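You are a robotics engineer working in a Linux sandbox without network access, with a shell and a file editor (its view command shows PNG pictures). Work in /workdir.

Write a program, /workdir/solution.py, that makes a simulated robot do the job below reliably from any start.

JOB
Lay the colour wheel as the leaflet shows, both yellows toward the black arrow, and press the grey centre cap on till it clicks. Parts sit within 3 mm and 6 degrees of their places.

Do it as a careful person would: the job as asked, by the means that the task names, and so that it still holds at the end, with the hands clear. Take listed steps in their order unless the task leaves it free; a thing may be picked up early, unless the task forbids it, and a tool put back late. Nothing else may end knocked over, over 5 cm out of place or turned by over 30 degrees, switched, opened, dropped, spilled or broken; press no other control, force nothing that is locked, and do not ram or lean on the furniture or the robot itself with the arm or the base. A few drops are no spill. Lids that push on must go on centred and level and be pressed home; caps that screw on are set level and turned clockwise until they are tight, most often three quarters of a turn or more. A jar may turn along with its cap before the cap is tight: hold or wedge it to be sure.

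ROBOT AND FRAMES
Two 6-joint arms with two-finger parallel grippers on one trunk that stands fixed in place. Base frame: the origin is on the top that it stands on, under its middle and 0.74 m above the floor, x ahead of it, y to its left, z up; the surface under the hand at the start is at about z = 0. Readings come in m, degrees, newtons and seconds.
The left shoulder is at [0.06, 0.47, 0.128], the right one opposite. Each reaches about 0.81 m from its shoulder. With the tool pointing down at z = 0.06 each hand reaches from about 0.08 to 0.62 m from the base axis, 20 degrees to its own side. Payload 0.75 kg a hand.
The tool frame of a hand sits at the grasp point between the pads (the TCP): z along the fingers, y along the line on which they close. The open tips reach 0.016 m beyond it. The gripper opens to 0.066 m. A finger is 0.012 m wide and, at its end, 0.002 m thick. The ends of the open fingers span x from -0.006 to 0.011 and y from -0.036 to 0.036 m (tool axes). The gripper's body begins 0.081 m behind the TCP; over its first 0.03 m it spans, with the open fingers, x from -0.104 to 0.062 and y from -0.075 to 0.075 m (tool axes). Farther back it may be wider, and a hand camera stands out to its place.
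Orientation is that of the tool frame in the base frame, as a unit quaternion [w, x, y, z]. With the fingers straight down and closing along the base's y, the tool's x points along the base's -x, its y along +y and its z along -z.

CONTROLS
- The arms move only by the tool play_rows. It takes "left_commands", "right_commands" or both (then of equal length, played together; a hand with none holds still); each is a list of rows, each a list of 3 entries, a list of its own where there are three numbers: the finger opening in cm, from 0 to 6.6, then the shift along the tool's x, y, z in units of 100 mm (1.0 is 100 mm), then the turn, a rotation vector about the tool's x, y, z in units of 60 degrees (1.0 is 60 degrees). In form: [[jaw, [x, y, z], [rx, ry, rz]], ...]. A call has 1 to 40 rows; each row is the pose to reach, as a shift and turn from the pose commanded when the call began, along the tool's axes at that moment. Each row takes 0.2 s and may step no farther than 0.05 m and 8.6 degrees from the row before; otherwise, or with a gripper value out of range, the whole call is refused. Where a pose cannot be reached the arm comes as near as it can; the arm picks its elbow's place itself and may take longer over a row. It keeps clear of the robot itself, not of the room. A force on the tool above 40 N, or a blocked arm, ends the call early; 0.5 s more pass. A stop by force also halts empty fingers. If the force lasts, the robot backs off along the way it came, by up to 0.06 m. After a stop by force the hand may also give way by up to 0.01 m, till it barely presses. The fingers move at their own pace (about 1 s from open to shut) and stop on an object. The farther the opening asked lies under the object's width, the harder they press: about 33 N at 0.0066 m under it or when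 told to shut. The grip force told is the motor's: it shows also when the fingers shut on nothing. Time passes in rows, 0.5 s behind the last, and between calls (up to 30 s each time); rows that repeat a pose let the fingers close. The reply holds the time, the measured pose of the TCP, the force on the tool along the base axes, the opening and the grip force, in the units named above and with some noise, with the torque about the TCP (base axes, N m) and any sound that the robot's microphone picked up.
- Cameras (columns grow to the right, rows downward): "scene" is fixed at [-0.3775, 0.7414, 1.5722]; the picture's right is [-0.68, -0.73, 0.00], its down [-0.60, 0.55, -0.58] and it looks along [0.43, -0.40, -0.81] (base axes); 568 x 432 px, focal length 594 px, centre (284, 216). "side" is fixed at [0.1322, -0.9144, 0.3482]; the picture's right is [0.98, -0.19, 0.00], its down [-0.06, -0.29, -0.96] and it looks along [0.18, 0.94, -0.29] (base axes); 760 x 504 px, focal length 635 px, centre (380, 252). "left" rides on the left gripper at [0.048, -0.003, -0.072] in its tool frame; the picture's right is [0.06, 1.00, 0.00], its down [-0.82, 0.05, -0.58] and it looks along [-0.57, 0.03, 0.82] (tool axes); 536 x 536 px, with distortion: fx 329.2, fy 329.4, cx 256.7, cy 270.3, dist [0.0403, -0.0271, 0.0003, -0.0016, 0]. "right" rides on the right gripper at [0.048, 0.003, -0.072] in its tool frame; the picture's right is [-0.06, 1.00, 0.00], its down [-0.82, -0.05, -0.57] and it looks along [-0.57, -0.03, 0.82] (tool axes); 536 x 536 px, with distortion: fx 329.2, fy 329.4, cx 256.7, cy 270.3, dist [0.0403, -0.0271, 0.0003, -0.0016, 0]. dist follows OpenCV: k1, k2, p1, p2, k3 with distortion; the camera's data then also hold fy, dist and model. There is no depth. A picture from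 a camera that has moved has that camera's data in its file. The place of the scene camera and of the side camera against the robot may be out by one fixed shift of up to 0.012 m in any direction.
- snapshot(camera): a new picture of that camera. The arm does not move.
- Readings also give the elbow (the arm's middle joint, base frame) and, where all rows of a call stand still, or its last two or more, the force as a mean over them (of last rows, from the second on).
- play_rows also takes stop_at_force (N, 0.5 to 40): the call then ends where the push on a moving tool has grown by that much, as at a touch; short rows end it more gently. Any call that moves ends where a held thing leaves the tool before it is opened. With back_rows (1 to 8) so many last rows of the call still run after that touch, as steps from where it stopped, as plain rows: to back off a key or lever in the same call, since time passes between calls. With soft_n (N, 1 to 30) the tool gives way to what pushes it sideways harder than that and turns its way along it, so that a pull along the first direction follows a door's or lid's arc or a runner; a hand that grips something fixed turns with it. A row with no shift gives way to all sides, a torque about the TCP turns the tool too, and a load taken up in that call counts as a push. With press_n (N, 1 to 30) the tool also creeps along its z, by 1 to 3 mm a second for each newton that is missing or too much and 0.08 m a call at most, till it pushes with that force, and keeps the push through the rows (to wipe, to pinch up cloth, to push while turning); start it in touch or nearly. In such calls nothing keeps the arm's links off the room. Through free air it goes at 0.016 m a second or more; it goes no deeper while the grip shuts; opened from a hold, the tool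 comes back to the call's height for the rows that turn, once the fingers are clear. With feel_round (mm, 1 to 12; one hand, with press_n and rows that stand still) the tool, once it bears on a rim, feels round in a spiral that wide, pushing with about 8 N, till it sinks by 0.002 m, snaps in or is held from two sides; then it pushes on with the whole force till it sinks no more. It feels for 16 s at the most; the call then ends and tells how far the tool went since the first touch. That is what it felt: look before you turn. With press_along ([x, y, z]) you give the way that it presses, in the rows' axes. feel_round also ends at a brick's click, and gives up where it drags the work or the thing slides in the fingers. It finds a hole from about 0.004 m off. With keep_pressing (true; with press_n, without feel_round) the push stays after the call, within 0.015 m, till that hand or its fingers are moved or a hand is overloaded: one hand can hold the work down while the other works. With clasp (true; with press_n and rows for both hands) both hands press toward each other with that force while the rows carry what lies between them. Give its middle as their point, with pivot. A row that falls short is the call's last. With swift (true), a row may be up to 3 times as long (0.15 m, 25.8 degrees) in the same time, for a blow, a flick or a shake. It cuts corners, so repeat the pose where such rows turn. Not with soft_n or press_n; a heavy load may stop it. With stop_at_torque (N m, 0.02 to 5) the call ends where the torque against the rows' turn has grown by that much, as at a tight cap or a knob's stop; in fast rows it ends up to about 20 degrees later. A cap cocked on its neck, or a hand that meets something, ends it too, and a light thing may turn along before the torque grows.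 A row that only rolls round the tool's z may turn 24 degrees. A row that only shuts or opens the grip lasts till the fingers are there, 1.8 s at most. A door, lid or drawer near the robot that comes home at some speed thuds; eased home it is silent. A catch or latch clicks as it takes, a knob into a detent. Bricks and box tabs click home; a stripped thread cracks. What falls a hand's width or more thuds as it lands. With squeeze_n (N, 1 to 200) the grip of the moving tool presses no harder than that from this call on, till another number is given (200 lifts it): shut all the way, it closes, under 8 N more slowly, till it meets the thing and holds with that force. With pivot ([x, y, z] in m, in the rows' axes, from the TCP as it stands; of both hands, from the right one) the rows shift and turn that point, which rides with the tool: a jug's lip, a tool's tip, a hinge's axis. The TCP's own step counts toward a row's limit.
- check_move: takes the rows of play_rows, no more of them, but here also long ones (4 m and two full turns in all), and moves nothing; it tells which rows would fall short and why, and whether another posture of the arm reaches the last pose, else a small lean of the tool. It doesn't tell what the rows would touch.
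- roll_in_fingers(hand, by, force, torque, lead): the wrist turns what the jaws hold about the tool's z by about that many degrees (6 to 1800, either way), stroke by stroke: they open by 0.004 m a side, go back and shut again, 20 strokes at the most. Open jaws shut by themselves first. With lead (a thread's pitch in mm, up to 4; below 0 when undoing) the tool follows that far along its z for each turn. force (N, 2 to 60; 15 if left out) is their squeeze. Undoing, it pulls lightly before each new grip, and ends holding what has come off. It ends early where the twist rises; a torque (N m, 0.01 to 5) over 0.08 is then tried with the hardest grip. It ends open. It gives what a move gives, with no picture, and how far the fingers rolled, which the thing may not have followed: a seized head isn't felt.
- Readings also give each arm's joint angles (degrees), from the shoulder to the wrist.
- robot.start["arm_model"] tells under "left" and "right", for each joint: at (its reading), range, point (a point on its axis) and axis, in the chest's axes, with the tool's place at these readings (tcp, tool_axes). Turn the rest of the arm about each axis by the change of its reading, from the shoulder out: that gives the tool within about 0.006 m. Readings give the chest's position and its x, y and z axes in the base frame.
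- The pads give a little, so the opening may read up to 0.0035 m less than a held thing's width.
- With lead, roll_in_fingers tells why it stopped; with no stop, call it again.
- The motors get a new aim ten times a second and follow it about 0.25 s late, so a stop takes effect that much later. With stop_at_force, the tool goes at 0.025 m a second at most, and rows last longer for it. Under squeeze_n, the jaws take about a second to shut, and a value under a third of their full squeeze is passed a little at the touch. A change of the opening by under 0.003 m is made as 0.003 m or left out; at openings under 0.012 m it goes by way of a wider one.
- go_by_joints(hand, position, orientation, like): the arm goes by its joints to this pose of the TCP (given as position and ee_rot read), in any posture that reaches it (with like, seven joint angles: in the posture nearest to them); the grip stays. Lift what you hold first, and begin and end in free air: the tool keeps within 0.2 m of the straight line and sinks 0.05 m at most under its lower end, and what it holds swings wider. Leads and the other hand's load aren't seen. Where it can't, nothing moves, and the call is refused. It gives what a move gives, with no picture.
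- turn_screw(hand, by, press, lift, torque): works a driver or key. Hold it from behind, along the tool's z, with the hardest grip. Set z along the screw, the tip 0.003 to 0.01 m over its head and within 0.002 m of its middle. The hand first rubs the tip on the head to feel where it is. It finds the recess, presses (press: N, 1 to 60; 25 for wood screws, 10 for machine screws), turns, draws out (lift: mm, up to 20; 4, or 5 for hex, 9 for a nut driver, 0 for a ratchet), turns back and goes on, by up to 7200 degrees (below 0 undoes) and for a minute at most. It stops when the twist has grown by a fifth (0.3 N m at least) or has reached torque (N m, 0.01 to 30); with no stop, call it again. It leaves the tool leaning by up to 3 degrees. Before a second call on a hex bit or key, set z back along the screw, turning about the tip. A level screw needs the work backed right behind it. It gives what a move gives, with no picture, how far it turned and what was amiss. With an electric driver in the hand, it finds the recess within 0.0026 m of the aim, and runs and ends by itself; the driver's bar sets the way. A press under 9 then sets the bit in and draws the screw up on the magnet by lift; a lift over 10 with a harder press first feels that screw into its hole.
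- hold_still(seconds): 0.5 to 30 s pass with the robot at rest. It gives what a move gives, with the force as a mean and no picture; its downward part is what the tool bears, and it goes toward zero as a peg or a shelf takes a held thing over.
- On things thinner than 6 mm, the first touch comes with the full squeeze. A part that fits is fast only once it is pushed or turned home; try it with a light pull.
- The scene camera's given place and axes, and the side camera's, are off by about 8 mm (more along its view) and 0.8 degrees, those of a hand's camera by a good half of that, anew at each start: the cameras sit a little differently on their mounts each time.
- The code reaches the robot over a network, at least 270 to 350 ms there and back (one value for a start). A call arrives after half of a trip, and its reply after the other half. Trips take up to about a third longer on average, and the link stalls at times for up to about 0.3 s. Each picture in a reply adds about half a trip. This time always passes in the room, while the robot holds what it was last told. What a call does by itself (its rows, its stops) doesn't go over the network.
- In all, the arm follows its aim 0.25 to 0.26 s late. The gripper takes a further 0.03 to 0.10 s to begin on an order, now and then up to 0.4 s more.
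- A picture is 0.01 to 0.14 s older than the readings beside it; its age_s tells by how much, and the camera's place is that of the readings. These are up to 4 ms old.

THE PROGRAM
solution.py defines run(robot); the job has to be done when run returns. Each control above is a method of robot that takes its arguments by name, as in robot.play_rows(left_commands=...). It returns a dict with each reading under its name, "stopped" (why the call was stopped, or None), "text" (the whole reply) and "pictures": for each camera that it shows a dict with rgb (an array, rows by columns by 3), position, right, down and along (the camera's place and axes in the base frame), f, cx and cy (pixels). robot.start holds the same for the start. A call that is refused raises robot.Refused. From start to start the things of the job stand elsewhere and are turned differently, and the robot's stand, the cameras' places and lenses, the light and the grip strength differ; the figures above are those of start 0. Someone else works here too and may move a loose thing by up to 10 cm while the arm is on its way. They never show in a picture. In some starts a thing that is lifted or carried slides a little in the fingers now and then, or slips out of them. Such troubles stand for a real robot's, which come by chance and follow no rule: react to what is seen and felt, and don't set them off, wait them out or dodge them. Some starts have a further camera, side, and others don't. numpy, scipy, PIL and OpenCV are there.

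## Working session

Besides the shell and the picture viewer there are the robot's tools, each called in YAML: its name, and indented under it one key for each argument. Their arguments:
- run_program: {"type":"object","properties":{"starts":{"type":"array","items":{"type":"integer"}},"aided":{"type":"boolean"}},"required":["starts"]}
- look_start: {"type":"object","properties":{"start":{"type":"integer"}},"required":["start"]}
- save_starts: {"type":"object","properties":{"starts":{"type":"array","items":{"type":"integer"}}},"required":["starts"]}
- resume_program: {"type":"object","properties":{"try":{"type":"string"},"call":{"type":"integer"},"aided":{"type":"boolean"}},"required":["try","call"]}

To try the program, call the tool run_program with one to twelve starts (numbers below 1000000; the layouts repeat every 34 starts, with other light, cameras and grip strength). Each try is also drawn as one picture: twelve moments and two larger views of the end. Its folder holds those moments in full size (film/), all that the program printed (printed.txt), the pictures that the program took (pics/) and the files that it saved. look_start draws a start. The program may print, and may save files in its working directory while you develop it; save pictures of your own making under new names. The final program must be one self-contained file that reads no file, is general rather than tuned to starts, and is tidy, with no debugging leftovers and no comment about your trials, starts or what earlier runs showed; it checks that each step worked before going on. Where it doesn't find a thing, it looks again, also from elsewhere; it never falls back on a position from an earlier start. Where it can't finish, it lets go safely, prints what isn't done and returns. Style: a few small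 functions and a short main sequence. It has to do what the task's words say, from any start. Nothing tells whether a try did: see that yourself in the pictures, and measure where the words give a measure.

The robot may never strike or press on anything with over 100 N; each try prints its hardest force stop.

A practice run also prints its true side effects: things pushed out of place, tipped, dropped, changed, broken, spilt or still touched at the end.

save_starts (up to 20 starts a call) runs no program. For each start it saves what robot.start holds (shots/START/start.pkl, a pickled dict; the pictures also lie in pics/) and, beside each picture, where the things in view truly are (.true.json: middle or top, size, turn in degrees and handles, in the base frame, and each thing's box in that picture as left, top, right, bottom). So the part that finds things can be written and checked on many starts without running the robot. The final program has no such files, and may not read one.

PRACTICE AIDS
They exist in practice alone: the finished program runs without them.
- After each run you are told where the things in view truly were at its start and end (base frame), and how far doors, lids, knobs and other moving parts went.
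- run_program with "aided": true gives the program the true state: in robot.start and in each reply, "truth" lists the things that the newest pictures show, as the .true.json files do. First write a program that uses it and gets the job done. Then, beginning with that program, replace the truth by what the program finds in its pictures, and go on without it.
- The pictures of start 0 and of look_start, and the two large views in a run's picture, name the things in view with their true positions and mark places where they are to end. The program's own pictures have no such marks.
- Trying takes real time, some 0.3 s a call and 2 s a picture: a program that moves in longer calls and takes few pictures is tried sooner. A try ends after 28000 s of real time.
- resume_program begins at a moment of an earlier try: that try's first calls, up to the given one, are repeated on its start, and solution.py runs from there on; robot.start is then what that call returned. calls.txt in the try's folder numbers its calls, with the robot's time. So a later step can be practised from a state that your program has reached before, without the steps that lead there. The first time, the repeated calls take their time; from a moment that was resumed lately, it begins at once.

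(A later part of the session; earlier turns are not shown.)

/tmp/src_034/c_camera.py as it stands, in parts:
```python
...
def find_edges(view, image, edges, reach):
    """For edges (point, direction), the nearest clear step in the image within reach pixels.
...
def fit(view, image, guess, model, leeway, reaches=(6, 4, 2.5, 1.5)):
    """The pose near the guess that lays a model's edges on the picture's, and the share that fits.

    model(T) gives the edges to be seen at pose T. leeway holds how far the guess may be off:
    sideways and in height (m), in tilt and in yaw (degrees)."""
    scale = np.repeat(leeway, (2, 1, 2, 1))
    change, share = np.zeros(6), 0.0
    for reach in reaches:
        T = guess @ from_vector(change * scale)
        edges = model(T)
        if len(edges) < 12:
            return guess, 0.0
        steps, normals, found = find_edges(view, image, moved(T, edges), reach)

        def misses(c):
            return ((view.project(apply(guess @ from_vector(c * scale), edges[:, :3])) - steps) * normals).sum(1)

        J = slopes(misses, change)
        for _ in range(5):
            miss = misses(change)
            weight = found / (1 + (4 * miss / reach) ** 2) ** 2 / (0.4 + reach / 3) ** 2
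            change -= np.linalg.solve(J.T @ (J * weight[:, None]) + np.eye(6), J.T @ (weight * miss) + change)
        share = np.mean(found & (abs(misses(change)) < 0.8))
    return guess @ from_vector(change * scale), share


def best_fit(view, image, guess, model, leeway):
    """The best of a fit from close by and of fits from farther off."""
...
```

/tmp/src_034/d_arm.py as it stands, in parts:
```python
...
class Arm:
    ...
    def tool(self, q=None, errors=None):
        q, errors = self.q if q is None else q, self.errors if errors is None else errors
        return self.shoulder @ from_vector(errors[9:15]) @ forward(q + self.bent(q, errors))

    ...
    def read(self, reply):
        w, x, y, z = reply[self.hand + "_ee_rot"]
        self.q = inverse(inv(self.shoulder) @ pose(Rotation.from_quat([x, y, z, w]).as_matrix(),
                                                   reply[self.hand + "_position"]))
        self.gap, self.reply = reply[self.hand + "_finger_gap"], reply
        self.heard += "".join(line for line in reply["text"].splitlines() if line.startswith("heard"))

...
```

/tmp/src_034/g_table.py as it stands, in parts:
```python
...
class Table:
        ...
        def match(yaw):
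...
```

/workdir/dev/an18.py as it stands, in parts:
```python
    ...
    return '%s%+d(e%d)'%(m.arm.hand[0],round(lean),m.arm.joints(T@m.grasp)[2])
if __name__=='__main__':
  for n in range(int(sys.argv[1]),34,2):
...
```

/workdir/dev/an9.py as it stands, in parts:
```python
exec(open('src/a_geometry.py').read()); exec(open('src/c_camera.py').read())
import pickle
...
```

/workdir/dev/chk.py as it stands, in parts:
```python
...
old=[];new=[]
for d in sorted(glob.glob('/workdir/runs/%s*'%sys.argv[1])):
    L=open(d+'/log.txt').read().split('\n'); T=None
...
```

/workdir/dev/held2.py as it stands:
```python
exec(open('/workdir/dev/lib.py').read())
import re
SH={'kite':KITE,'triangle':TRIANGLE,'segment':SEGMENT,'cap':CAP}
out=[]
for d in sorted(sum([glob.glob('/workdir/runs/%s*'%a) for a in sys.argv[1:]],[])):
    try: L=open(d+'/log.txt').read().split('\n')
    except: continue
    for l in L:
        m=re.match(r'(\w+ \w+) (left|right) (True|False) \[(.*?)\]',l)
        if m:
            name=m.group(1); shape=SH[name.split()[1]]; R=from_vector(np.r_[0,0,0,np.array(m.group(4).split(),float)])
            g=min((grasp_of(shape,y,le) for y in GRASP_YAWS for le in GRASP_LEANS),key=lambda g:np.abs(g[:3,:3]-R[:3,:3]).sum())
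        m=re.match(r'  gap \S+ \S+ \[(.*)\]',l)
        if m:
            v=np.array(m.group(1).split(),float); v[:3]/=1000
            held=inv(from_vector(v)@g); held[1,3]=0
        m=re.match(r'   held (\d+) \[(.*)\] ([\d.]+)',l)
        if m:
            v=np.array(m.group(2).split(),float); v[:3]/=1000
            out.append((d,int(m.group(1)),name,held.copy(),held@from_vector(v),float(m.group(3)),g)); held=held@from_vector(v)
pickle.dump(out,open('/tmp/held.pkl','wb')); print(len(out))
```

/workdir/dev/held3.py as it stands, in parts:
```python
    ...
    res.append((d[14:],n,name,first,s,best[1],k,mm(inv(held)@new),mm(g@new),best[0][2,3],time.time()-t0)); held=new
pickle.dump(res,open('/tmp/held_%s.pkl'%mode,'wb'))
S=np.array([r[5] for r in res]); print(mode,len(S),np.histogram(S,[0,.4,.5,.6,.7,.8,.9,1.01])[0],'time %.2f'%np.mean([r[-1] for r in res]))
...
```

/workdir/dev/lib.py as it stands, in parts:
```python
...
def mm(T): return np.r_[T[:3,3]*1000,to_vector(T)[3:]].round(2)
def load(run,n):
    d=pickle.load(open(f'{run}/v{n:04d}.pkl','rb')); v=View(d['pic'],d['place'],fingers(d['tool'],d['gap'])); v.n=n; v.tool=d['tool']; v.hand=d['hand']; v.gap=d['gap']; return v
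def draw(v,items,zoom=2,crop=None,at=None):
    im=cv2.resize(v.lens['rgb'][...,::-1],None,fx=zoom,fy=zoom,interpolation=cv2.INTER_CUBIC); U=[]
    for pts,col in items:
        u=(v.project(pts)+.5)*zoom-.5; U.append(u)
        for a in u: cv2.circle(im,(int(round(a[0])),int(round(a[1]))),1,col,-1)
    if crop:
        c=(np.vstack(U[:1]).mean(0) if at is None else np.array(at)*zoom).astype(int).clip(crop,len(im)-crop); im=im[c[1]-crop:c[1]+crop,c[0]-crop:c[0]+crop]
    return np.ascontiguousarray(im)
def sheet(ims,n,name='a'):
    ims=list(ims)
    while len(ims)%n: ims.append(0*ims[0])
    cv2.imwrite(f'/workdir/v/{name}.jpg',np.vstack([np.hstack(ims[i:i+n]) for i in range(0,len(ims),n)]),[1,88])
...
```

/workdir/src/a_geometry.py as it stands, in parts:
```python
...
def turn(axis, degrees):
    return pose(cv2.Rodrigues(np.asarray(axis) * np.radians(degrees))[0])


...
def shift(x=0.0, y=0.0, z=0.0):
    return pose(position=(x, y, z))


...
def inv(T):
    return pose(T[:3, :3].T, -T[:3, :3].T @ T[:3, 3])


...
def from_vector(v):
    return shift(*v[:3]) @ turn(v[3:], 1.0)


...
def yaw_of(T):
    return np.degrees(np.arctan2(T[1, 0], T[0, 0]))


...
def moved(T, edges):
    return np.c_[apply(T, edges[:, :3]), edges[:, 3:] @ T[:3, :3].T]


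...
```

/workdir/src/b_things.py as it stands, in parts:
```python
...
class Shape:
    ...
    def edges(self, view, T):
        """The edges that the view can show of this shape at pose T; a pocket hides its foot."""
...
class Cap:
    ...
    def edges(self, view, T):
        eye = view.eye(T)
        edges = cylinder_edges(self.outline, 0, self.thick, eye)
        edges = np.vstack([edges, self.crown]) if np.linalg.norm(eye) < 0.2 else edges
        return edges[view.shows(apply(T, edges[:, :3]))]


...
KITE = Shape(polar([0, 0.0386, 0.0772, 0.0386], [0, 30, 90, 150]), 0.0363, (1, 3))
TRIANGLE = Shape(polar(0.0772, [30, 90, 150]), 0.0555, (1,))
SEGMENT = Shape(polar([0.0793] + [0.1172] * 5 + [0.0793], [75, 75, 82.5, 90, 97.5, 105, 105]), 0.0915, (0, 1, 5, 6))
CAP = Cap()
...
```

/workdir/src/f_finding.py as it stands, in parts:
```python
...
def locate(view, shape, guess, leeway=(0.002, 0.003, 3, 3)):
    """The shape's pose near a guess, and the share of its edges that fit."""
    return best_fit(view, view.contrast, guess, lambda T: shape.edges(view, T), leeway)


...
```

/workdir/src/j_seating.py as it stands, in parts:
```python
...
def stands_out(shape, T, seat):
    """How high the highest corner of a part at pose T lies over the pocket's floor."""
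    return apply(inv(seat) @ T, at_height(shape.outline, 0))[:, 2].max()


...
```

View /workdir/v/a.jpg

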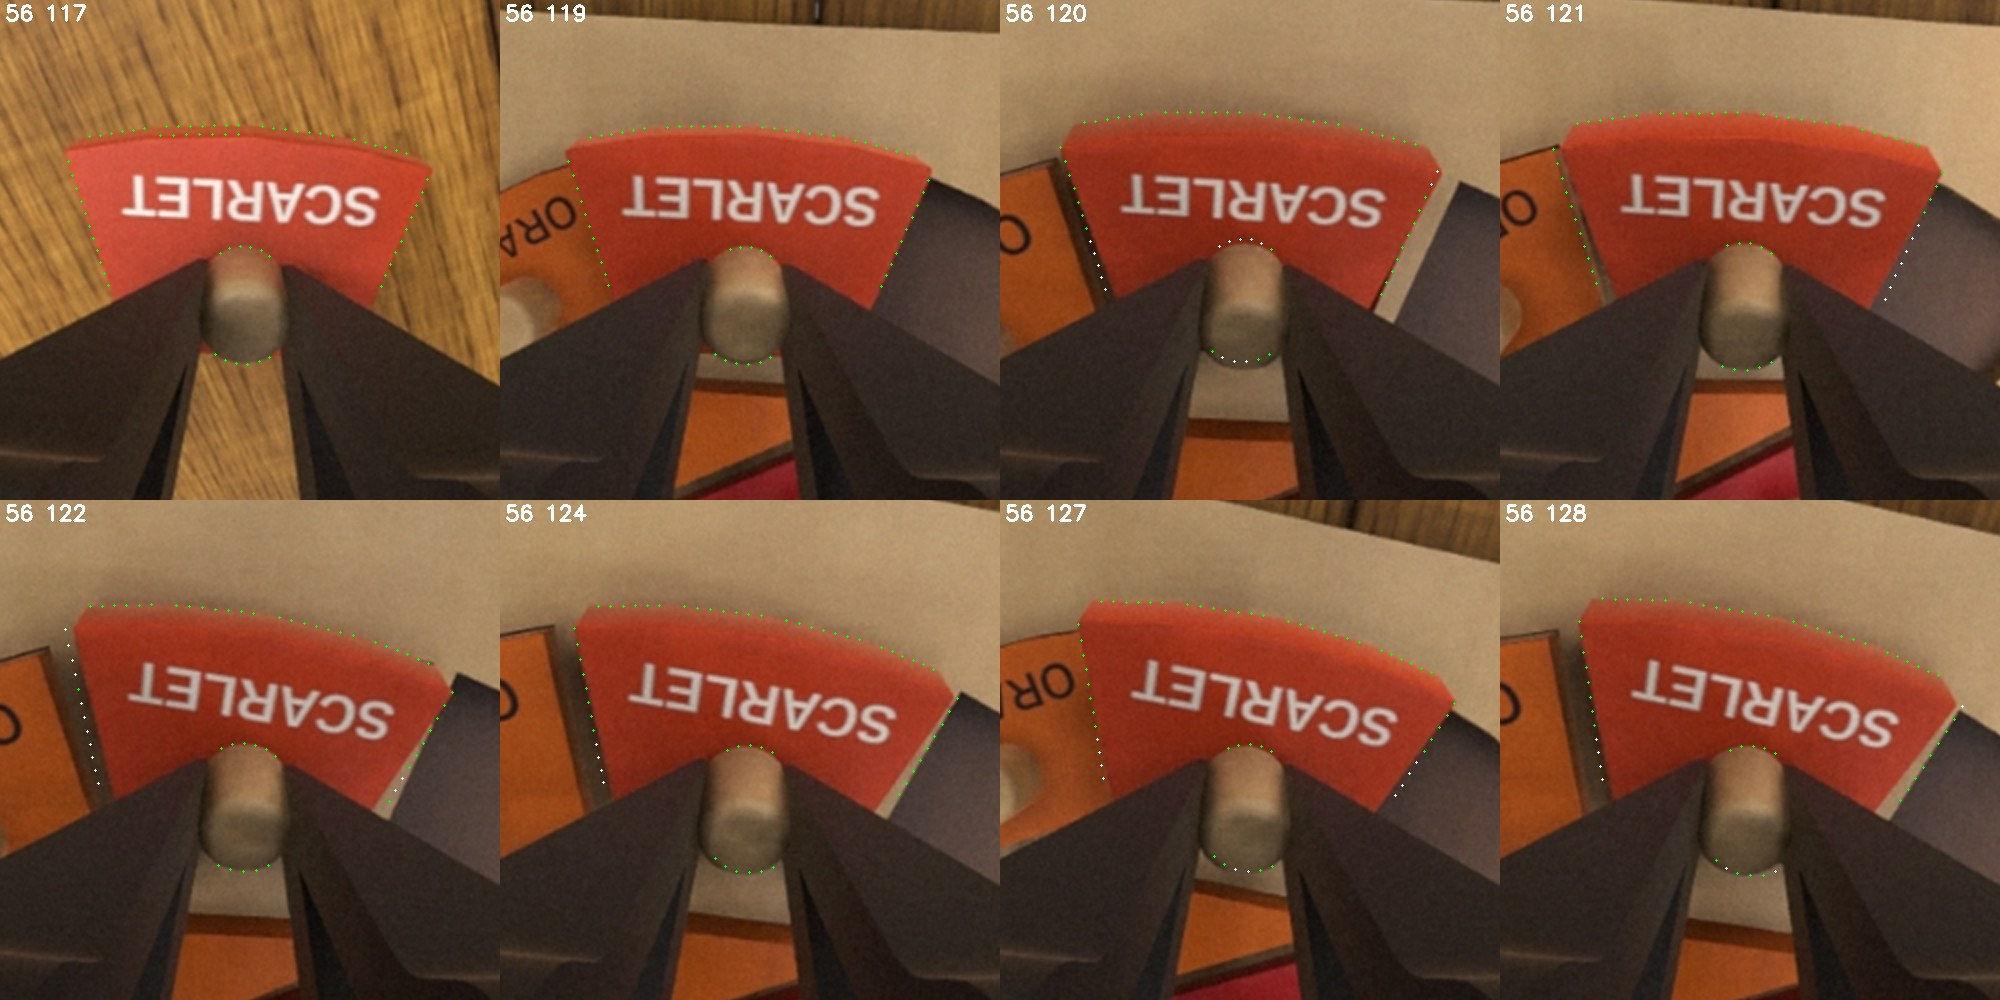

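```bash
cd /workdir; python3 - <<'E'
s=open('dev/held2.py').read()
s=s.replace("out.append((d,int(m.group(1)),name,held.copy(),held@from_vector(v),float(m.group(3)),g)); held=held@from_vector(v)",
"""out.append((d,int(m.group(1)),name,held.copy(),held@from_vector(v),float(m.group(3)),g)); held=held@from_vector(v); extra.append({})
        m=re.match(r'   part in seat \\[(.*)\\]',l)
        if m:
            v=np.array(m.group(1).split(),float); v[:3]/=1000; extra[-1]['seat']=held@inv(from_vector(v))
        if l.startswith('OUT'): extra[-1]['out']=l.split()[4]=='True'""").replace("out=[]","out=[]; extra=[]").replace("print(len(out))","pickle.dump(extra,open('/tmp/extra.pkl','wb')); print(len(out))")
open('dev/held2.py','w').write(s)
p='src/c_camera.py'; s=open(p).read()
s=s.replace("""    sideways and in height (m), in tilt and in yaw (degrees).\"\"\"
    scale = np.repeat(leeway, (2, 1, 2, 1))""","""    sideways and in height (m), in tilt and in yaw (degrees), or along and about each axis.\"\"\"
    scale = leeway if len(leeway) == 6 else np.repeat(leeway, (2, 1, 2, 1))""")
open(p,'w').write(s)
E
python3 dev/held2.py 034 035; cat > dev/held4.py <<'E'
exec(open('/workdir/dev/lib.py').read())
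SH={'kite':KITE,'triangle':TRIANGLE,'segment':SEGMENT,'cap':CAP}
def locate_held(v,shape,held,cfg):
    # frame at the pinch: z along knob, y along closing line
    T=v.tool@held
    pinch=shift(z=shape.grip)@turn(Z,yaw_of(inv(held)@turn(Z,90))-90)
    def attempt(P):
        F,s=best_fit(v,v.contrast,P,lambda P:moved(inv(pinch),shape.edges(v,P@inv(pinch))),cfg['lee'])
        return F,s
    P0=T@pinch; P,share=attempt(P0); n=1
    for slip in cfg['slips']:
        if share>cfg['good']: break
        F,s=attempt((P if cfg['greedy'] else P0)@from_vector(slip)); n+=1
        if s>share+cfg['hyst']: P,share=F,s
    return P@inv(pinch),share,n
def V(x=0,z=0,r=0): return np.array([x/1000,0,z/1000,0,r,0])
singles=[V(r=6),V(r=-6),V(x=3),V(x=-3),V(z=4),V(z=-4)]
grid=sorted([V(x,z,r) for x in (0,-3,3) for z in (0,4,-4) for r in (0,6,-6)],key=lambda v:np.count_nonzero(v))[1:]
C={'A':dict(lee=(.002,.001,.002,1,3,3),slips=singles*2,greedy=True,hyst=.05,good=.88),
   'B':dict(lee=(.002,.001,.002,1,3,3),slips=grid[:18],greedy=False,hyst=.06,good=.88),
   'C':dict(lee=(.002,.001,.002,1,1.5,3),slips=singles*2,greedy=True,hyst=.05,good=.88),
   'D':dict(lee=(.002,.0005,.002,.7,2,3),slips=singles*2,greedy=True,hyst=.05,good=.88),
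   'E':dict(lee=(.0015,.001,.0015,1,2,3),slips=singles,greedy=True,hyst=.08,good=.85),
   'O':None}
if __name__=='__main__':
  for mode in sys.argv[1:]:
    res=[]; last=None
    for (d,n,name,h0,h1,s,g),ex in zip(pickle.load(open('/tmp/held.pkl','rb')),pickle.load(open('/tmp/extra.pkl','rb'))):
        first=last is None or not np.allclose(last,h0,atol=1e-7); last=h1
        if 'cap' in name: continue
        shape=SH[name.split()[1]]
        if first: held=h0
        v=load(d,n)
        if C[mode]: T,share,k=locate_held(v,shape,held,C[mode])
        else: T,share,k=v.tool@h1,s,1
        new=inv(v.tool)@T
        pis=mm(inv(ex['seat'])@new) if 'seat' in ex else None
        so=1000*stands_out(shape,new,ex['seat']) if 'seat' in ex else None
        res.append(dict(run=d[14:],n=n,name=name,first=first,old=s,share=share,k=k,step=mm(inv(held)@new),nom=mm(g@new),z=T[2,3],pis=pis,so=so,out=ex.get('out'))); held=new
    pickle.dump(res,open('/tmp/held_%s.pkl'%mode,'wb'))
    S=np.array([r['share'] for r in res]); print(mode,len(S),np.histogram(S,[0,.5,.6,.7,.8,.9,1.01])[0],'fits %.1f'%np.mean([r['k'] for r in res]))
    for lab,sel,key in (('first',lambda r:r['first'],'nom'),('air',lambda r:not r['first'] and r['out'] is None,'step'),('in',lambda r:r['out'],'pis')):
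        D=np.array([r[key] for r in res if sel(r)]); print(' ',lab,len(D),'mean z %.2f'%D[:,2].mean(),'std',D.std(0),'p',np.percentile(np.linalg.norm(D[:,:3],axis=1),[90,98,100]))
    print('  stands out',np.percentile([r['so'] for r in res if r['out']],[2,50,90,98,100]),'failed',np.sort([r['so'] for r in res if r['out'] is False]).round(1))
E
python3 dev/held4.py O A C E > /tmp/o1 & python3 dev/held4.py B D > /tmp/o2; wait; cat /tmp/o1 /tmp/o2
```

```text
1313
Still running in the background as job /tmp/bash_jobs.1000/b60d7ee9d41b (pid 8165).
```

```bash
cd /workdir; ls /tmp/bash_jobs.1000/b60d7ee9d41b; cat /tmp/o1 /tmp/o2; ps aux | grep held4 | head
```

```text
pid
rc
stderr
stdout
waiter
O 1265 [  8  18  42 147 302 748] fits 1.0
  first 365 mean z -0.23 std [1.03 0.77 1.41 0.49 0.49 0.62] p [2.98 4.05 6.47]
  air 597 mean z 0.00 std [0.27 0.18 0.57 0.39 0.39 0.69] p [0.75 1.98 5.15]
  in 281 mean z 0.81 std [0.71 0.58 0.98 0.53 0.57 0.47] p [2.25 3.17 6.62]
  stands out [-1.27  1.13  2.3   3.23  4.24] failed [ 4.8  4.9  4.9  5.   5.1  5.2  5.3  5.4  5.7  6.   6.6  6.6  7.   7.   7.2  7.3  7.8  8.2  8.9  9.  10.2 10.2]
A 1265 [  1   0   0  98 361 805] fits 4.5
  first 365 mean z -0.17 std [1.04 0.81 1.42 0.91 0.72 0.62] p [2.92 4.11 6.38]
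  air 597 mean z 0.02 std [0.17 0.26 0.7  0.66 0.89 0.72] p [0.86 2.06 9.56]
  in 281 mean z 0.75 std [0.76 0.61 1.15 1.06 1.21 0.48] p [2.43 3.48 8.55]
  stands out [-1.12  1.12  2.67  5.19 10.14] failed [ 1.1  2.   4.9  6.1  6.6  6.9  6.9  7.   7.   7.1  7.9  8.2  8.3  8.5  8.5  8.6  8.6  8.7  8.8  8.9  9.  10. ]
C 1265 [  2   6  12 126 345 774] fits 4.9
  first 365 mean z -0.20 std [1.04 0.81 1.41 1.03 0.79 0.63] p [3.02 4.04 6.41]
  air 597 mean z 0.02 std [0.19 0.25 0.66 0.8  0.61 0.71] p [0.72 2.18 8.14]
  in 281 mean z 0.71 std [0.74 0.6  1.12 1.07 1.12 0.47] p [2.35 3.45 7.43]
  stands out [-1.12  1.04  2.44  5.07  7.46] failed [ 2.4  2.6  3.6  4.9  5.   5.5  6.1  6.6  7.   7.1  7.3  7.9  8.4  8.4  8.5  8.6  8.9  9.   9.   9.4 10.  11. ]
E 1265 [  1   2  11 129 358 764] fits 2.5
  first 365 mean z -0.15 std [1.04 0.8  1.37 0.81 0.88 0.62] p [2.81 3.93 6.55]
  air 597 mean z -0.03 std [0.17 0.25 0.57 0.7  0.64 0.71] p [0.74 1.98 4.84]
  in 281 mean z 0.71 std [0.7  0.6  1.   0.95 0.93 0.5 ] p [2.16 2.92 7.25]
  stands out [-1.22  1.11  2.24  3.96  6.64] failed [ 0.9  2.1  4.6  5.8  6.5  6.6  7.   7.   7.   7.5  7.8  8.2  8.2  8.2  8.3  8.5  8.5  8.6  8.8  8.8  9.  10.1]
B 1265 [  1   1   0 105 358 800] fits 6.3
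  first 365 mean z -0.16 std [1.04 0.82 1.38 0.94 0.74 0.62] p [2.93 4.01 5.18]
  air 597 mean z 0.00 std [0.23 0.23 0.62 0.62 0.77 0.71] p [0.84 2.21 5.26]
  in 281 mean z 0.78 std [0.73 0.64 1.16 1.15 1.08 0.46] p [2.43 3.38 8.52]
  stands out [-1.14  1.16  2.67  4.62  8.5 ] failed [ 1.1  2.6  6.6  6.8  7.   7.   7.   7.1  7.2  7.6  7.9  8.   8.2  8.3  8.5  8.6  8.6  8.6  8.6  8.8  8.9 10. ]
D 1265 [  2   4   6 114 359 780] fits 4.8
  first 365 mean z -0.13 std [1.03 0.83 1.43 1.01 0.82 0.63] p [3.01 4.02 5.16]
  air 597 mean z -0.02 std [0.19 0.25 0.61 0.76 0.76 0.73] p [0.8  2.17 5.02]
  in 281 mean z 0.80 std [0.75 0.6  1.11 1.18 1.38 0.5 ] p [2.4  3.5  8.04]
  stands out [-0.97  1.18  2.8   5.87  9.77] failed [ 2.3  3.3  3.6  4.9  5.3  6.6  6.8  6.9  6.9  7.2  7.2  7.7  8.2  8.3  8.5  8.5  8.5  8.6  8.8  8.9  9.4 10.1]
agent     8344  0.0  0.0   4320  2640 ?        S    04:04   0:00 grep held4
```

```bash
cd /workdir; python3 - <<'E'
s=open('dev/held4.py').read()
s=s.replace("""        F,s=best_fit(v""","""        if len(cfg['lee'])==4:
            F,s=locate(v,shape,P@inv(pinch),cfg['lee']); return F@pinch,s
        F,s=best_fit(v""")
s=s.replace("   'O':None}","""   'F':dict(lee=(.002,.002,1.5,3),slips=singles*2,greedy=True,hyst=.1,good=.8),
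   'G':dict(lee=(.002,.002,1.5,3),slips=grid[:18],greedy=False,hyst=.1,good=.8),
   'H':dict(lee=(.002,.002,1.0,3),slips=grid[:18],greedy=False,hyst=.1,good=.8),
   'I':dict(lee=(.002,.002,1.5,3),slips=singles,greedy=False,hyst=.12,good=.78),
   'O':None}""")
open('dev/held4.py','w').write(s)
E
export OMP_NUM_THREADS=1 OPENBLAS_NUM_THREADS=1; python3 dev/held4.py F G > /tmp/o1 & python3 dev/held4.py H I > /tmp/o2; wait; cat /tmp/o1 /tmp/o2; python3 - <<'E'
import pickle,numpy as np
np.set_printoptions(precision=1,suppress=True,linewidth=200)
for m in 'AFG':
  print(m)
  for r in pickle.load(open('/tmp/held_%s.pkl'%m,'rb')):
    if r['run']=='035_start56' and r['n'] in (119,120,121,122,128): print(r['n'],'%.2f'%r['share'],r['nom'],r['pis'])
E
```

```text
F 1265 [  1   0  31 138 345 750] fits 2.7
  first 365 mean z -0.19 std [1.04 0.79 1.39 0.72 0.76 0.62] p [2.99 3.96 6.43]
  air 597 mean z 0.03 std [0.17 0.25 0.56 0.72 0.49 0.71] p [0.74 1.95 4.88]
  in 281 mean z 0.80 std [0.68 0.58 1.01 1.12 1.   0.49] p [2.14 3.34 5.89]
  stands out [-0.9   1.09  2.46  4.58  7.45] failed [ 0.9  2.6  4.9  5.2  5.5  5.8  6.4  6.5  6.9  7.   7.   7.9  8.3  8.4  8.5  9.   9.1  9.5  9.7 10.9 11.2 13.9]
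G 1265 [  1   2  14 134 345 769] fits 3.4
  first 365 mean z -0.19 std [1.04 0.81 1.38 0.77 0.59 0.62] p [3.02 3.96 5.1 ]
  air 597 mean z 0.03 std [0.24 0.24 0.6  0.83 0.56 0.71] p [0.82 2.21 5.23]
  in 281 mean z 0.79 std [0.7  0.58 1.08 0.85 0.77 0.47] p [2.14 3.48 8.52]
  stands out [-0.97  1.06  2.35  4.65  8.48] failed [0.9 2.9 3.7 4.8 4.9 5.5 6.3 6.5 6.7 6.9 7.  7.5 7.7 7.9 8.  8.3 8.4 8.5 8.5 8.5 8.7 8.8]
H 1265 [  2   1  26 157 365 714] fits 3.9
  first 365 mean z -0.26 std [1.04 0.79 1.42 0.63 0.5  0.62] p [2.99 4.05 6.45]
  air 597 mean z 0.04 std [0.19 0.23 0.66 0.8  0.58 0.7 ] p [0.7  2.4  5.65]
  in 281 mean z 0.75 std [0.69 0.59 1.15 1.01 1.01 0.48] p [2.21 3.74 8.51]
  stands out [-0.94  1.02  2.25  5.1   8.51] failed [0.8 3.3 3.8 4.7 4.8 5.5 6.  6.3 6.6 6.7 7.1 7.2 7.3 7.8 8.3 8.4 8.4 8.5 8.6 8.6 8.6 8.7]
I 1265 [  2   4  27 140 337 755] fits 1.7
  first 365 mean z -0.23 std [1.04 0.78 1.38 0.6  0.67 0.62] p [2.96 3.96 6.43]
  air 597 mean z 0.02 std [0.25 0.24 0.56 0.66 0.46 0.68] p [0.73 1.96 5.23]
  in 281 mean z 0.73 std [0.7  0.6  1.04 0.81 0.8  0.48] p [2.14 3.34 6.68]
  stands out [-1.08  1.07  2.3   4.02  5.19] failed [ 0.9  0.9  4.8  4.9  5.5  5.9  6.   6.1  6.4  6.5  6.9  7.   7.9  8.   8.5  8.5  8.5  8.7  8.8  9.4  9.4 10. ]
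A
119 1.00 [-0.4  0.8  1.8 -1.5 -0.2  0.8] [-0.3  2.9 29.   6.9  5.4 -0.2]
120 0.84 [-0.4  4.2  2.7  9.5 -0.3  0.1] [-1.7  5.4  4.1 11.5  0.2 -0.4]
121 0.88 [-0.4  3.8  1.5 11.8 -0.   0. ] [ 1.5  4.  25.1 20.4 -4.8  0.4]
122 0.85 [-0.3  4.4  3.3  9.7  0.3 -5.8] [-0.7  4.   3.7 12.2  0.6 -5.9]
128 0.86 [-0.4  4.5  4.3 10.4  0.2 -8.8] [-0.3  5.5  3.9 12.4 -0.  -1.1]
F
119 0.98 [-0.4  0.8  1.9 -1.6 -0.3  0.8] [-0.3  2.9 29.1  6.9  5.3 -0.2]
120 0.64 [-0.1  3.1  3.7 -0.9 -0.3 -0.2] [-1.3  4.3  5.   1.1  0.2 -0.6]
121 0.79 [-1.   3.5  8.4 -1.   0.3  0.3] [ 0.3  2.7 31.8  7.6 -4.5  0.2]
122 0.69 [-0.9  3.7  9.8 -1.7  1.  -5.5] [-1.2  3.1 10.1  0.7  1.3 -5.5]
128 0.75 [-0.1  3.5  9.8 -1.9  0.3 -8.8] [ 0.1  4.3  9.3  0.1 -0.7 -1.2]
G
119 0.98 [-0.4  0.8  1.9 -1.6 -0.3  0.8] [-0.3  2.9 29.1  6.9  5.3 -0.2]
120 0.64 [-0.1  3.1  3.7 -0.9 -0.3 -0.2] [-1.3  4.3  5.   1.1  0.2 -0.6]
121 0.72 [-0.4  3.4  3.8  5.1 -0.5  0. ] [ 1.3  3.2 27.2 13.7 -5.3  0.1]
122 0.64 [-0.1  3.5  3.9  5.6 -0.7 -4.8] [-0.4  3.1  4.3  8.  -0.5 -4.9]
128 0.82 [-0.4  4.5  4.4  9.9  0.  -8.7] [-0.3  5.3  4.  11.8 -0.2 -1.1]
```

```bash
cd /workdir; cat > /tmp/s.py <<'E'
exec(open('/workdir/dev/lib.py').read())
SH={'kite':KITE,'triangle':TRIANGLE,'segment':SEGMENT,'cap':CAP}
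A=pickle.load(open('/tmp/held_A.pkl','rb')); O=pickle.load(open('/tmp/held_O.pkl','rb'))
G={(d[14:],n):g for d,n,name,h0,h1,s,g in pickle.load(open('/tmp/held.pkl','rb'))}
ims=[];k=0
for a,o in zip(A,O):
    if np.linalg.norm(a['nom'][3:5])>3.3 and not (a['run'].endswith('56') and a['n']>120):
        print(a['run'],a['n'],a['name'],a['out'],'A %.2f'%a['share'],a['nom'].round(1),'O %.2f'%o['share'],o['nom'].round(1))
        if a['out'] and k<6:
            k+=1
            v=load('/workdir/runs/'+a['run'],a['n']); shape=SH[a['name'].split()[1]]
            for r in (a,o):
                T=v.tool@inv(G[a['run'],a['n']])@from_vector(r['nom']*[.001,.001,.001,1,1,1]); e=moved(T,shape.edges(v,T)); st,no,fo=find_edges(v,v.contrast,e,1.5)
                im=draw(v,[(e[:,:3],(0,255,0)),(e[~fo,:3],(255,255,255))],2,250,(262,215)); cv2.putText(im,a['run'][-2:]+' %d '%a['n']+'AO'[r is o],(5,20),0,.7,(255,255,255),2); ims.append(im)
sheet(ims,4)
E
python3 /tmp/s.py
```

```text
034_start40 100 yellow segment True A 1.00 [-0.8 -0.3 -0.5  0.   3.3 -1.4] O 0.78 [-0.9 -0.3 -0.6  0.1  0.6 -1.4]
034_start40 109 orange segment None A 0.79 [-1.  -1.5 -0.3 -2.9  2.3  0.2] O 0.48 [ 1.  -1.   1.1  0.5  0.7 -0.3]
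034_start42 57 yellow kite None A 0.87 [-0.7  0.2 -0.2  0.9 -3.3  3.5] O 0.79 [-0.8 -0.2 -1.2 -0.2 -0.4  3.2]
034_start42 147 indigo segment None A 0.96 [-1.4 -2.3 -2.6 -4.3  1.9 -1.8] O 0.79 [-1.4 -1.8 -2.8 -0.4 -0.  -2. ]
034_start42 148 indigo segment None A 1.00 [-1.4 -2.3 -3.2 -4.5  1.9 -1.8] O 0.82 [-1.3 -1.9 -3.6 -0.5  0.1 -2.1]
034_start42 149 indigo segment None A 0.94 [-1.8 -2.9 -6.4 -5.3  2.2 -2.8] O 0.75 [-2.1 -2.7 -4.5 -1.1  0.7 -2.6]
034_start42 151 indigo segment None A 0.90 [ 0.   1.1 -6.5  2.8 -1.8 -0.4] O 0.46 [-2.2 -3.8 -4.8 -1.3  0.5 -2.7]
034_start42 153 indigo segment None A 0.93 [-0.2  0.8 -5.7  3.7 -2.1 -2.7] O 0.50 [-2.  -4.9 -5.4 -1.3  0.6 -2.7]
034_start42 178 blue segment None A 1.00 [-0.7  0.9 -2.6  3.2  1.8  0.2] O 0.78 [-0.5  0.3 -2.3 -1.6 -0.8 -0.1]
034_start44 145 red segment True A 0.72 [ 2.4  1.2 -2.4 -0.1 -5.6 -0. ] O 0.69 [ 0.6  0.6 -0.9 -0.2 -0.9  0.3]
034_start44 157 violet segment True A 0.84 [-2.2 -1.   0.7 -0.   3.8  0.5] O 0.81 [-1.3 -1.1  1.4  0.1 -0.1  0. ]
034_start45 131 magenta segment None A 0.81 [ 0.5 -0.4  1.  -3.8  0.5 -0.8] O 0.69 [ 0.4 -0.  -0.1 -0.4 -0.4 -0.8]
034_start45 154 blue segment True A 0.79 [ 1.3  0.4 -2.6 -0.4 -4.  -0.3] O 0.92 [-0.4 -0.2 -0.2  0.3 -1.9  0.2]
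034_start46 57 yellow kite True A 0.89 [-2.8 -0.4  0.8  0.   7.7 -0.8] O 0.89 [-1.1  0.   1.   1.2  0.9  0.2]
034_start46 67 blue kite None A 0.95 [ 1.5 -1.  -3.  -0.3  4.  -0. ] O 0.60 [-0.2  0.7  1.2 -0.6  0.1  0.4]
034_start46 68 blue kite None A 0.92 [ 1.4 -1.  -2.9 -0.2  4.2 -0. ] O 0.60 [-0.2  0.7  1.2 -0.6  0.2  0.4]
034_start46 69 blue kite False A 0.99 [ 3.8 -0.5  0.8 -0.4 -6.4  2.3] O 0.56 [ 0.1  1.2  1.5 -0.1  0.3  1. ]
034_start46 70 blue kite None A 1.00 [ 3.9 -0.6  0.8 -0.2 -6.7  2.3] O 0.47 [0.1 1.2 1.5 0.3 0.3 1.2]
034_start46 71 blue kite False A 0.82 [ 1.9 -0.4  1.5  0.1 -5.1  0.9] O 0.55 [-0.2  0.9  4.   0.4 -0.3  0.6]
034_start46 72 blue kite None A 0.96 [ 1.3 -0.8  0.4  0.4  4.6  0.1] O 0.60 [-0.3  0.9  4.1  0.5 -0.1  0.6]
034_start46 73 blue kite True A 0.89 [ 1.  -0.6  0.5  0.6  5.2  0.5] O 0.59 [0.8 0.3 3.5 0.4 0.3 1. ]
034_start47 104 yellow segment True A 0.91 [ 1.5 -1.5  0.8 -3.7 -1.6 -0.5] O 0.84 [ 1.1 -1.  -1.4 -2.4 -0.8 -0. ]
034_start47 120 orange segment True A 0.91 [  1.   -5.2  -0.2 -12.5  -0.4  -1.4] O 0.51 [ 1.2 -2.9 -1.3 -2.6  0.3 -0.4]
034_start49 67 red kite True A 0.91 [-1.   1.1  3.7  1.8  4.9 -0.6] O 0.88 [-1.6  1.3  0.3  1.2 -0.  -0.5]
034_start49 101 yellow segment None A 0.80 [ 0.4 -0.7  0.5 -3.4 -1.6  0.3] O 0.78 [ 0.1 -0.8 -1.2 -1.4 -0.5 -0.2]
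034_start49 175 lime segment None A 0.98 [0.1 4.9 0.8 8.5 0.1 2. ] O 0.67 [ 0.   3.   1.3 -1.   0.3  1.8]
034_start49 176 lime segment False A 1.00 [-0.   5.2  0.8  9.9  0.1  2.7] O 0.73 [-0.1  3.   1.8 -0.9  0.3  2. ]
034_start49 177 lime segment None A 1.00 [-0.   5.   0.6  9.4  0.2  2.6] O 0.65 [ 0.   3.   1.1 -0.9  0.1  2.4]
034_start49 178 lime segment False A 0.95 [-0.   5.6  0.2 12.5 -0.1  5. ] O 0.68 [-0.   3.1  1.2 -0.7  0.2  3.9]
034_start49 179 lime segment None A 0.93 [ 0.   5.1  0.2 10.4  0.   5. ] O 0.67 [ 0.   3.2  1.3 -0.5  0.1  4.8]
034_start49 180 lime segment False A 0.93 [-0.1  5.4  0.5 11.3  0.1  5.3] O 0.70 [ 0.1  3.2  1.2 -0.3  0.   4.8]
034_start49 181 lime segment None A 0.97 [-0.   5.   0.5  9.9  0.1  5.2] O 0.69 [ 0.1  3.2  1.  -0.  -0.1  5. ]
034_start49 182 lime segment False A 0.98 [-0.   5.3  0.9 10.2  0.1  5.7] O 0.72 [ 0.1  3.3  1.4  0.2 -0.1  5. ]
035_start50 175 teal segment True A 0.86 [-0.2 -2.7  2.6 -7.5  2.7 -1.4] O 0.87 [-0.1 -2.1  1.6 -2.1  1.  -1.6]
035_start51 55 yellow kite None A 0.87 [-1.6  0.6 -1.9  0.4  3.7  0.2] O 0.80 [-1.6  1.   0.6  0.2 -0.6  0.5]
035_start51 56 yellow kite None A 0.79 [-1.7  0.6 -2.   0.3  3.8  0.2] O 0.69 [-1.6  1.1  0.4  0.4 -0.7  0.5]
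035_start51 149 violet segment True A 0.87 [-1.8 -0.4 -1.6  0.4  3.9 -0.7] O 0.78 [-1.5 -0.9 -0.9 -0.1 -0.  -0.8]
035_start52 63 red kite True A 0.90 [ 0.6 -0.1 -1.7 -2.5 -3.6 -0.3] O 0.81 [-1.   1.8  0.1 -0.5 -3.3  0.1]
035_start52 123 red segment None A 0.90 [  0.5  -2.9  -2.6 -10.5  -2.9   0.9] O 0.71 [ 0.2 -2.1 -4.9  0.4 -0.   1. ]
035_start52 124 red segment None A 0.92 [  0.8  -3.   -2.2 -11.4  -3.    1. ] O 0.71 [ 0.6 -2.1 -5.2  0.4  0.1  1.2]
035_start52 125 red segment None A 0.92 [  0.8  -3.2  -2.1 -12.2  -3.    0.9] O 0.73 [ 0.6 -2.2 -5.3  0.5 -0.1  1.1]
035_start52 128 red segment True A 0.93 [ 0.  -0.1 -2.  -3.9 -0.3  4.9] O 0.72 [-0.2  0.6 -2.5 -0.  -0.4  4.5]
035_start54 117 scarlet segment True A 0.84 [-2.4 -2.9  0.6 -2.6  5.2  0.1] O 0.82 [-2.4 -2.8  0.4 -1.7  5.2  0.2]
035_start54 124 red segment None A 0.80 [ 0.2  0.4  1.5 -2.8  3.7 -0.4] O 0.75 [ 0.4  0.7  0.2 -0.8  0.4 -0.3]
035_start54 125 red segment True A 0.86 [ 0.7  0.3  1.8 -2.4  2.9  0.2] O 0.93 [ 1.   0.6  0.9 -1.   0.5  0. ]
035_start55 159 scarlet segment True A 0.95 [ 0.7  0.6 -0.  -3.5 -0.3  0.7] O 0.93 [ 0.6  0.9 -0.2 -2.   0.3  0.5]
035_start56 89 green triangle True A 0.90 [-2.9 -1.8  2.8 -2.6  7.1  0.4] O 0.88 [-1.6 -1.   1.8 -0.3  0.8  0.2]
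035_start56 120 scarlet segment False A 0.84 [-0.4  4.2  2.7  9.5 -0.3  0.1] O 0.67 [-0.7  3.2  5.6 -1.5 -0.5  0.1]
035_start57 111 amber segment None A 0.90 [-1.   0.3 -1.  -3.4 -0.4 -0.3] O 0.73 [-1.   0.5 -1.8 -0.6 -0.7 -0.2]
035_start57 180 lime segment True A 0.82 [ 1.5 -0.3 -2.3 -0.  -3.8  1.7] O 0.72 [-0.2 -0.9 -0.  -0.1 -1.8  2. ]
```

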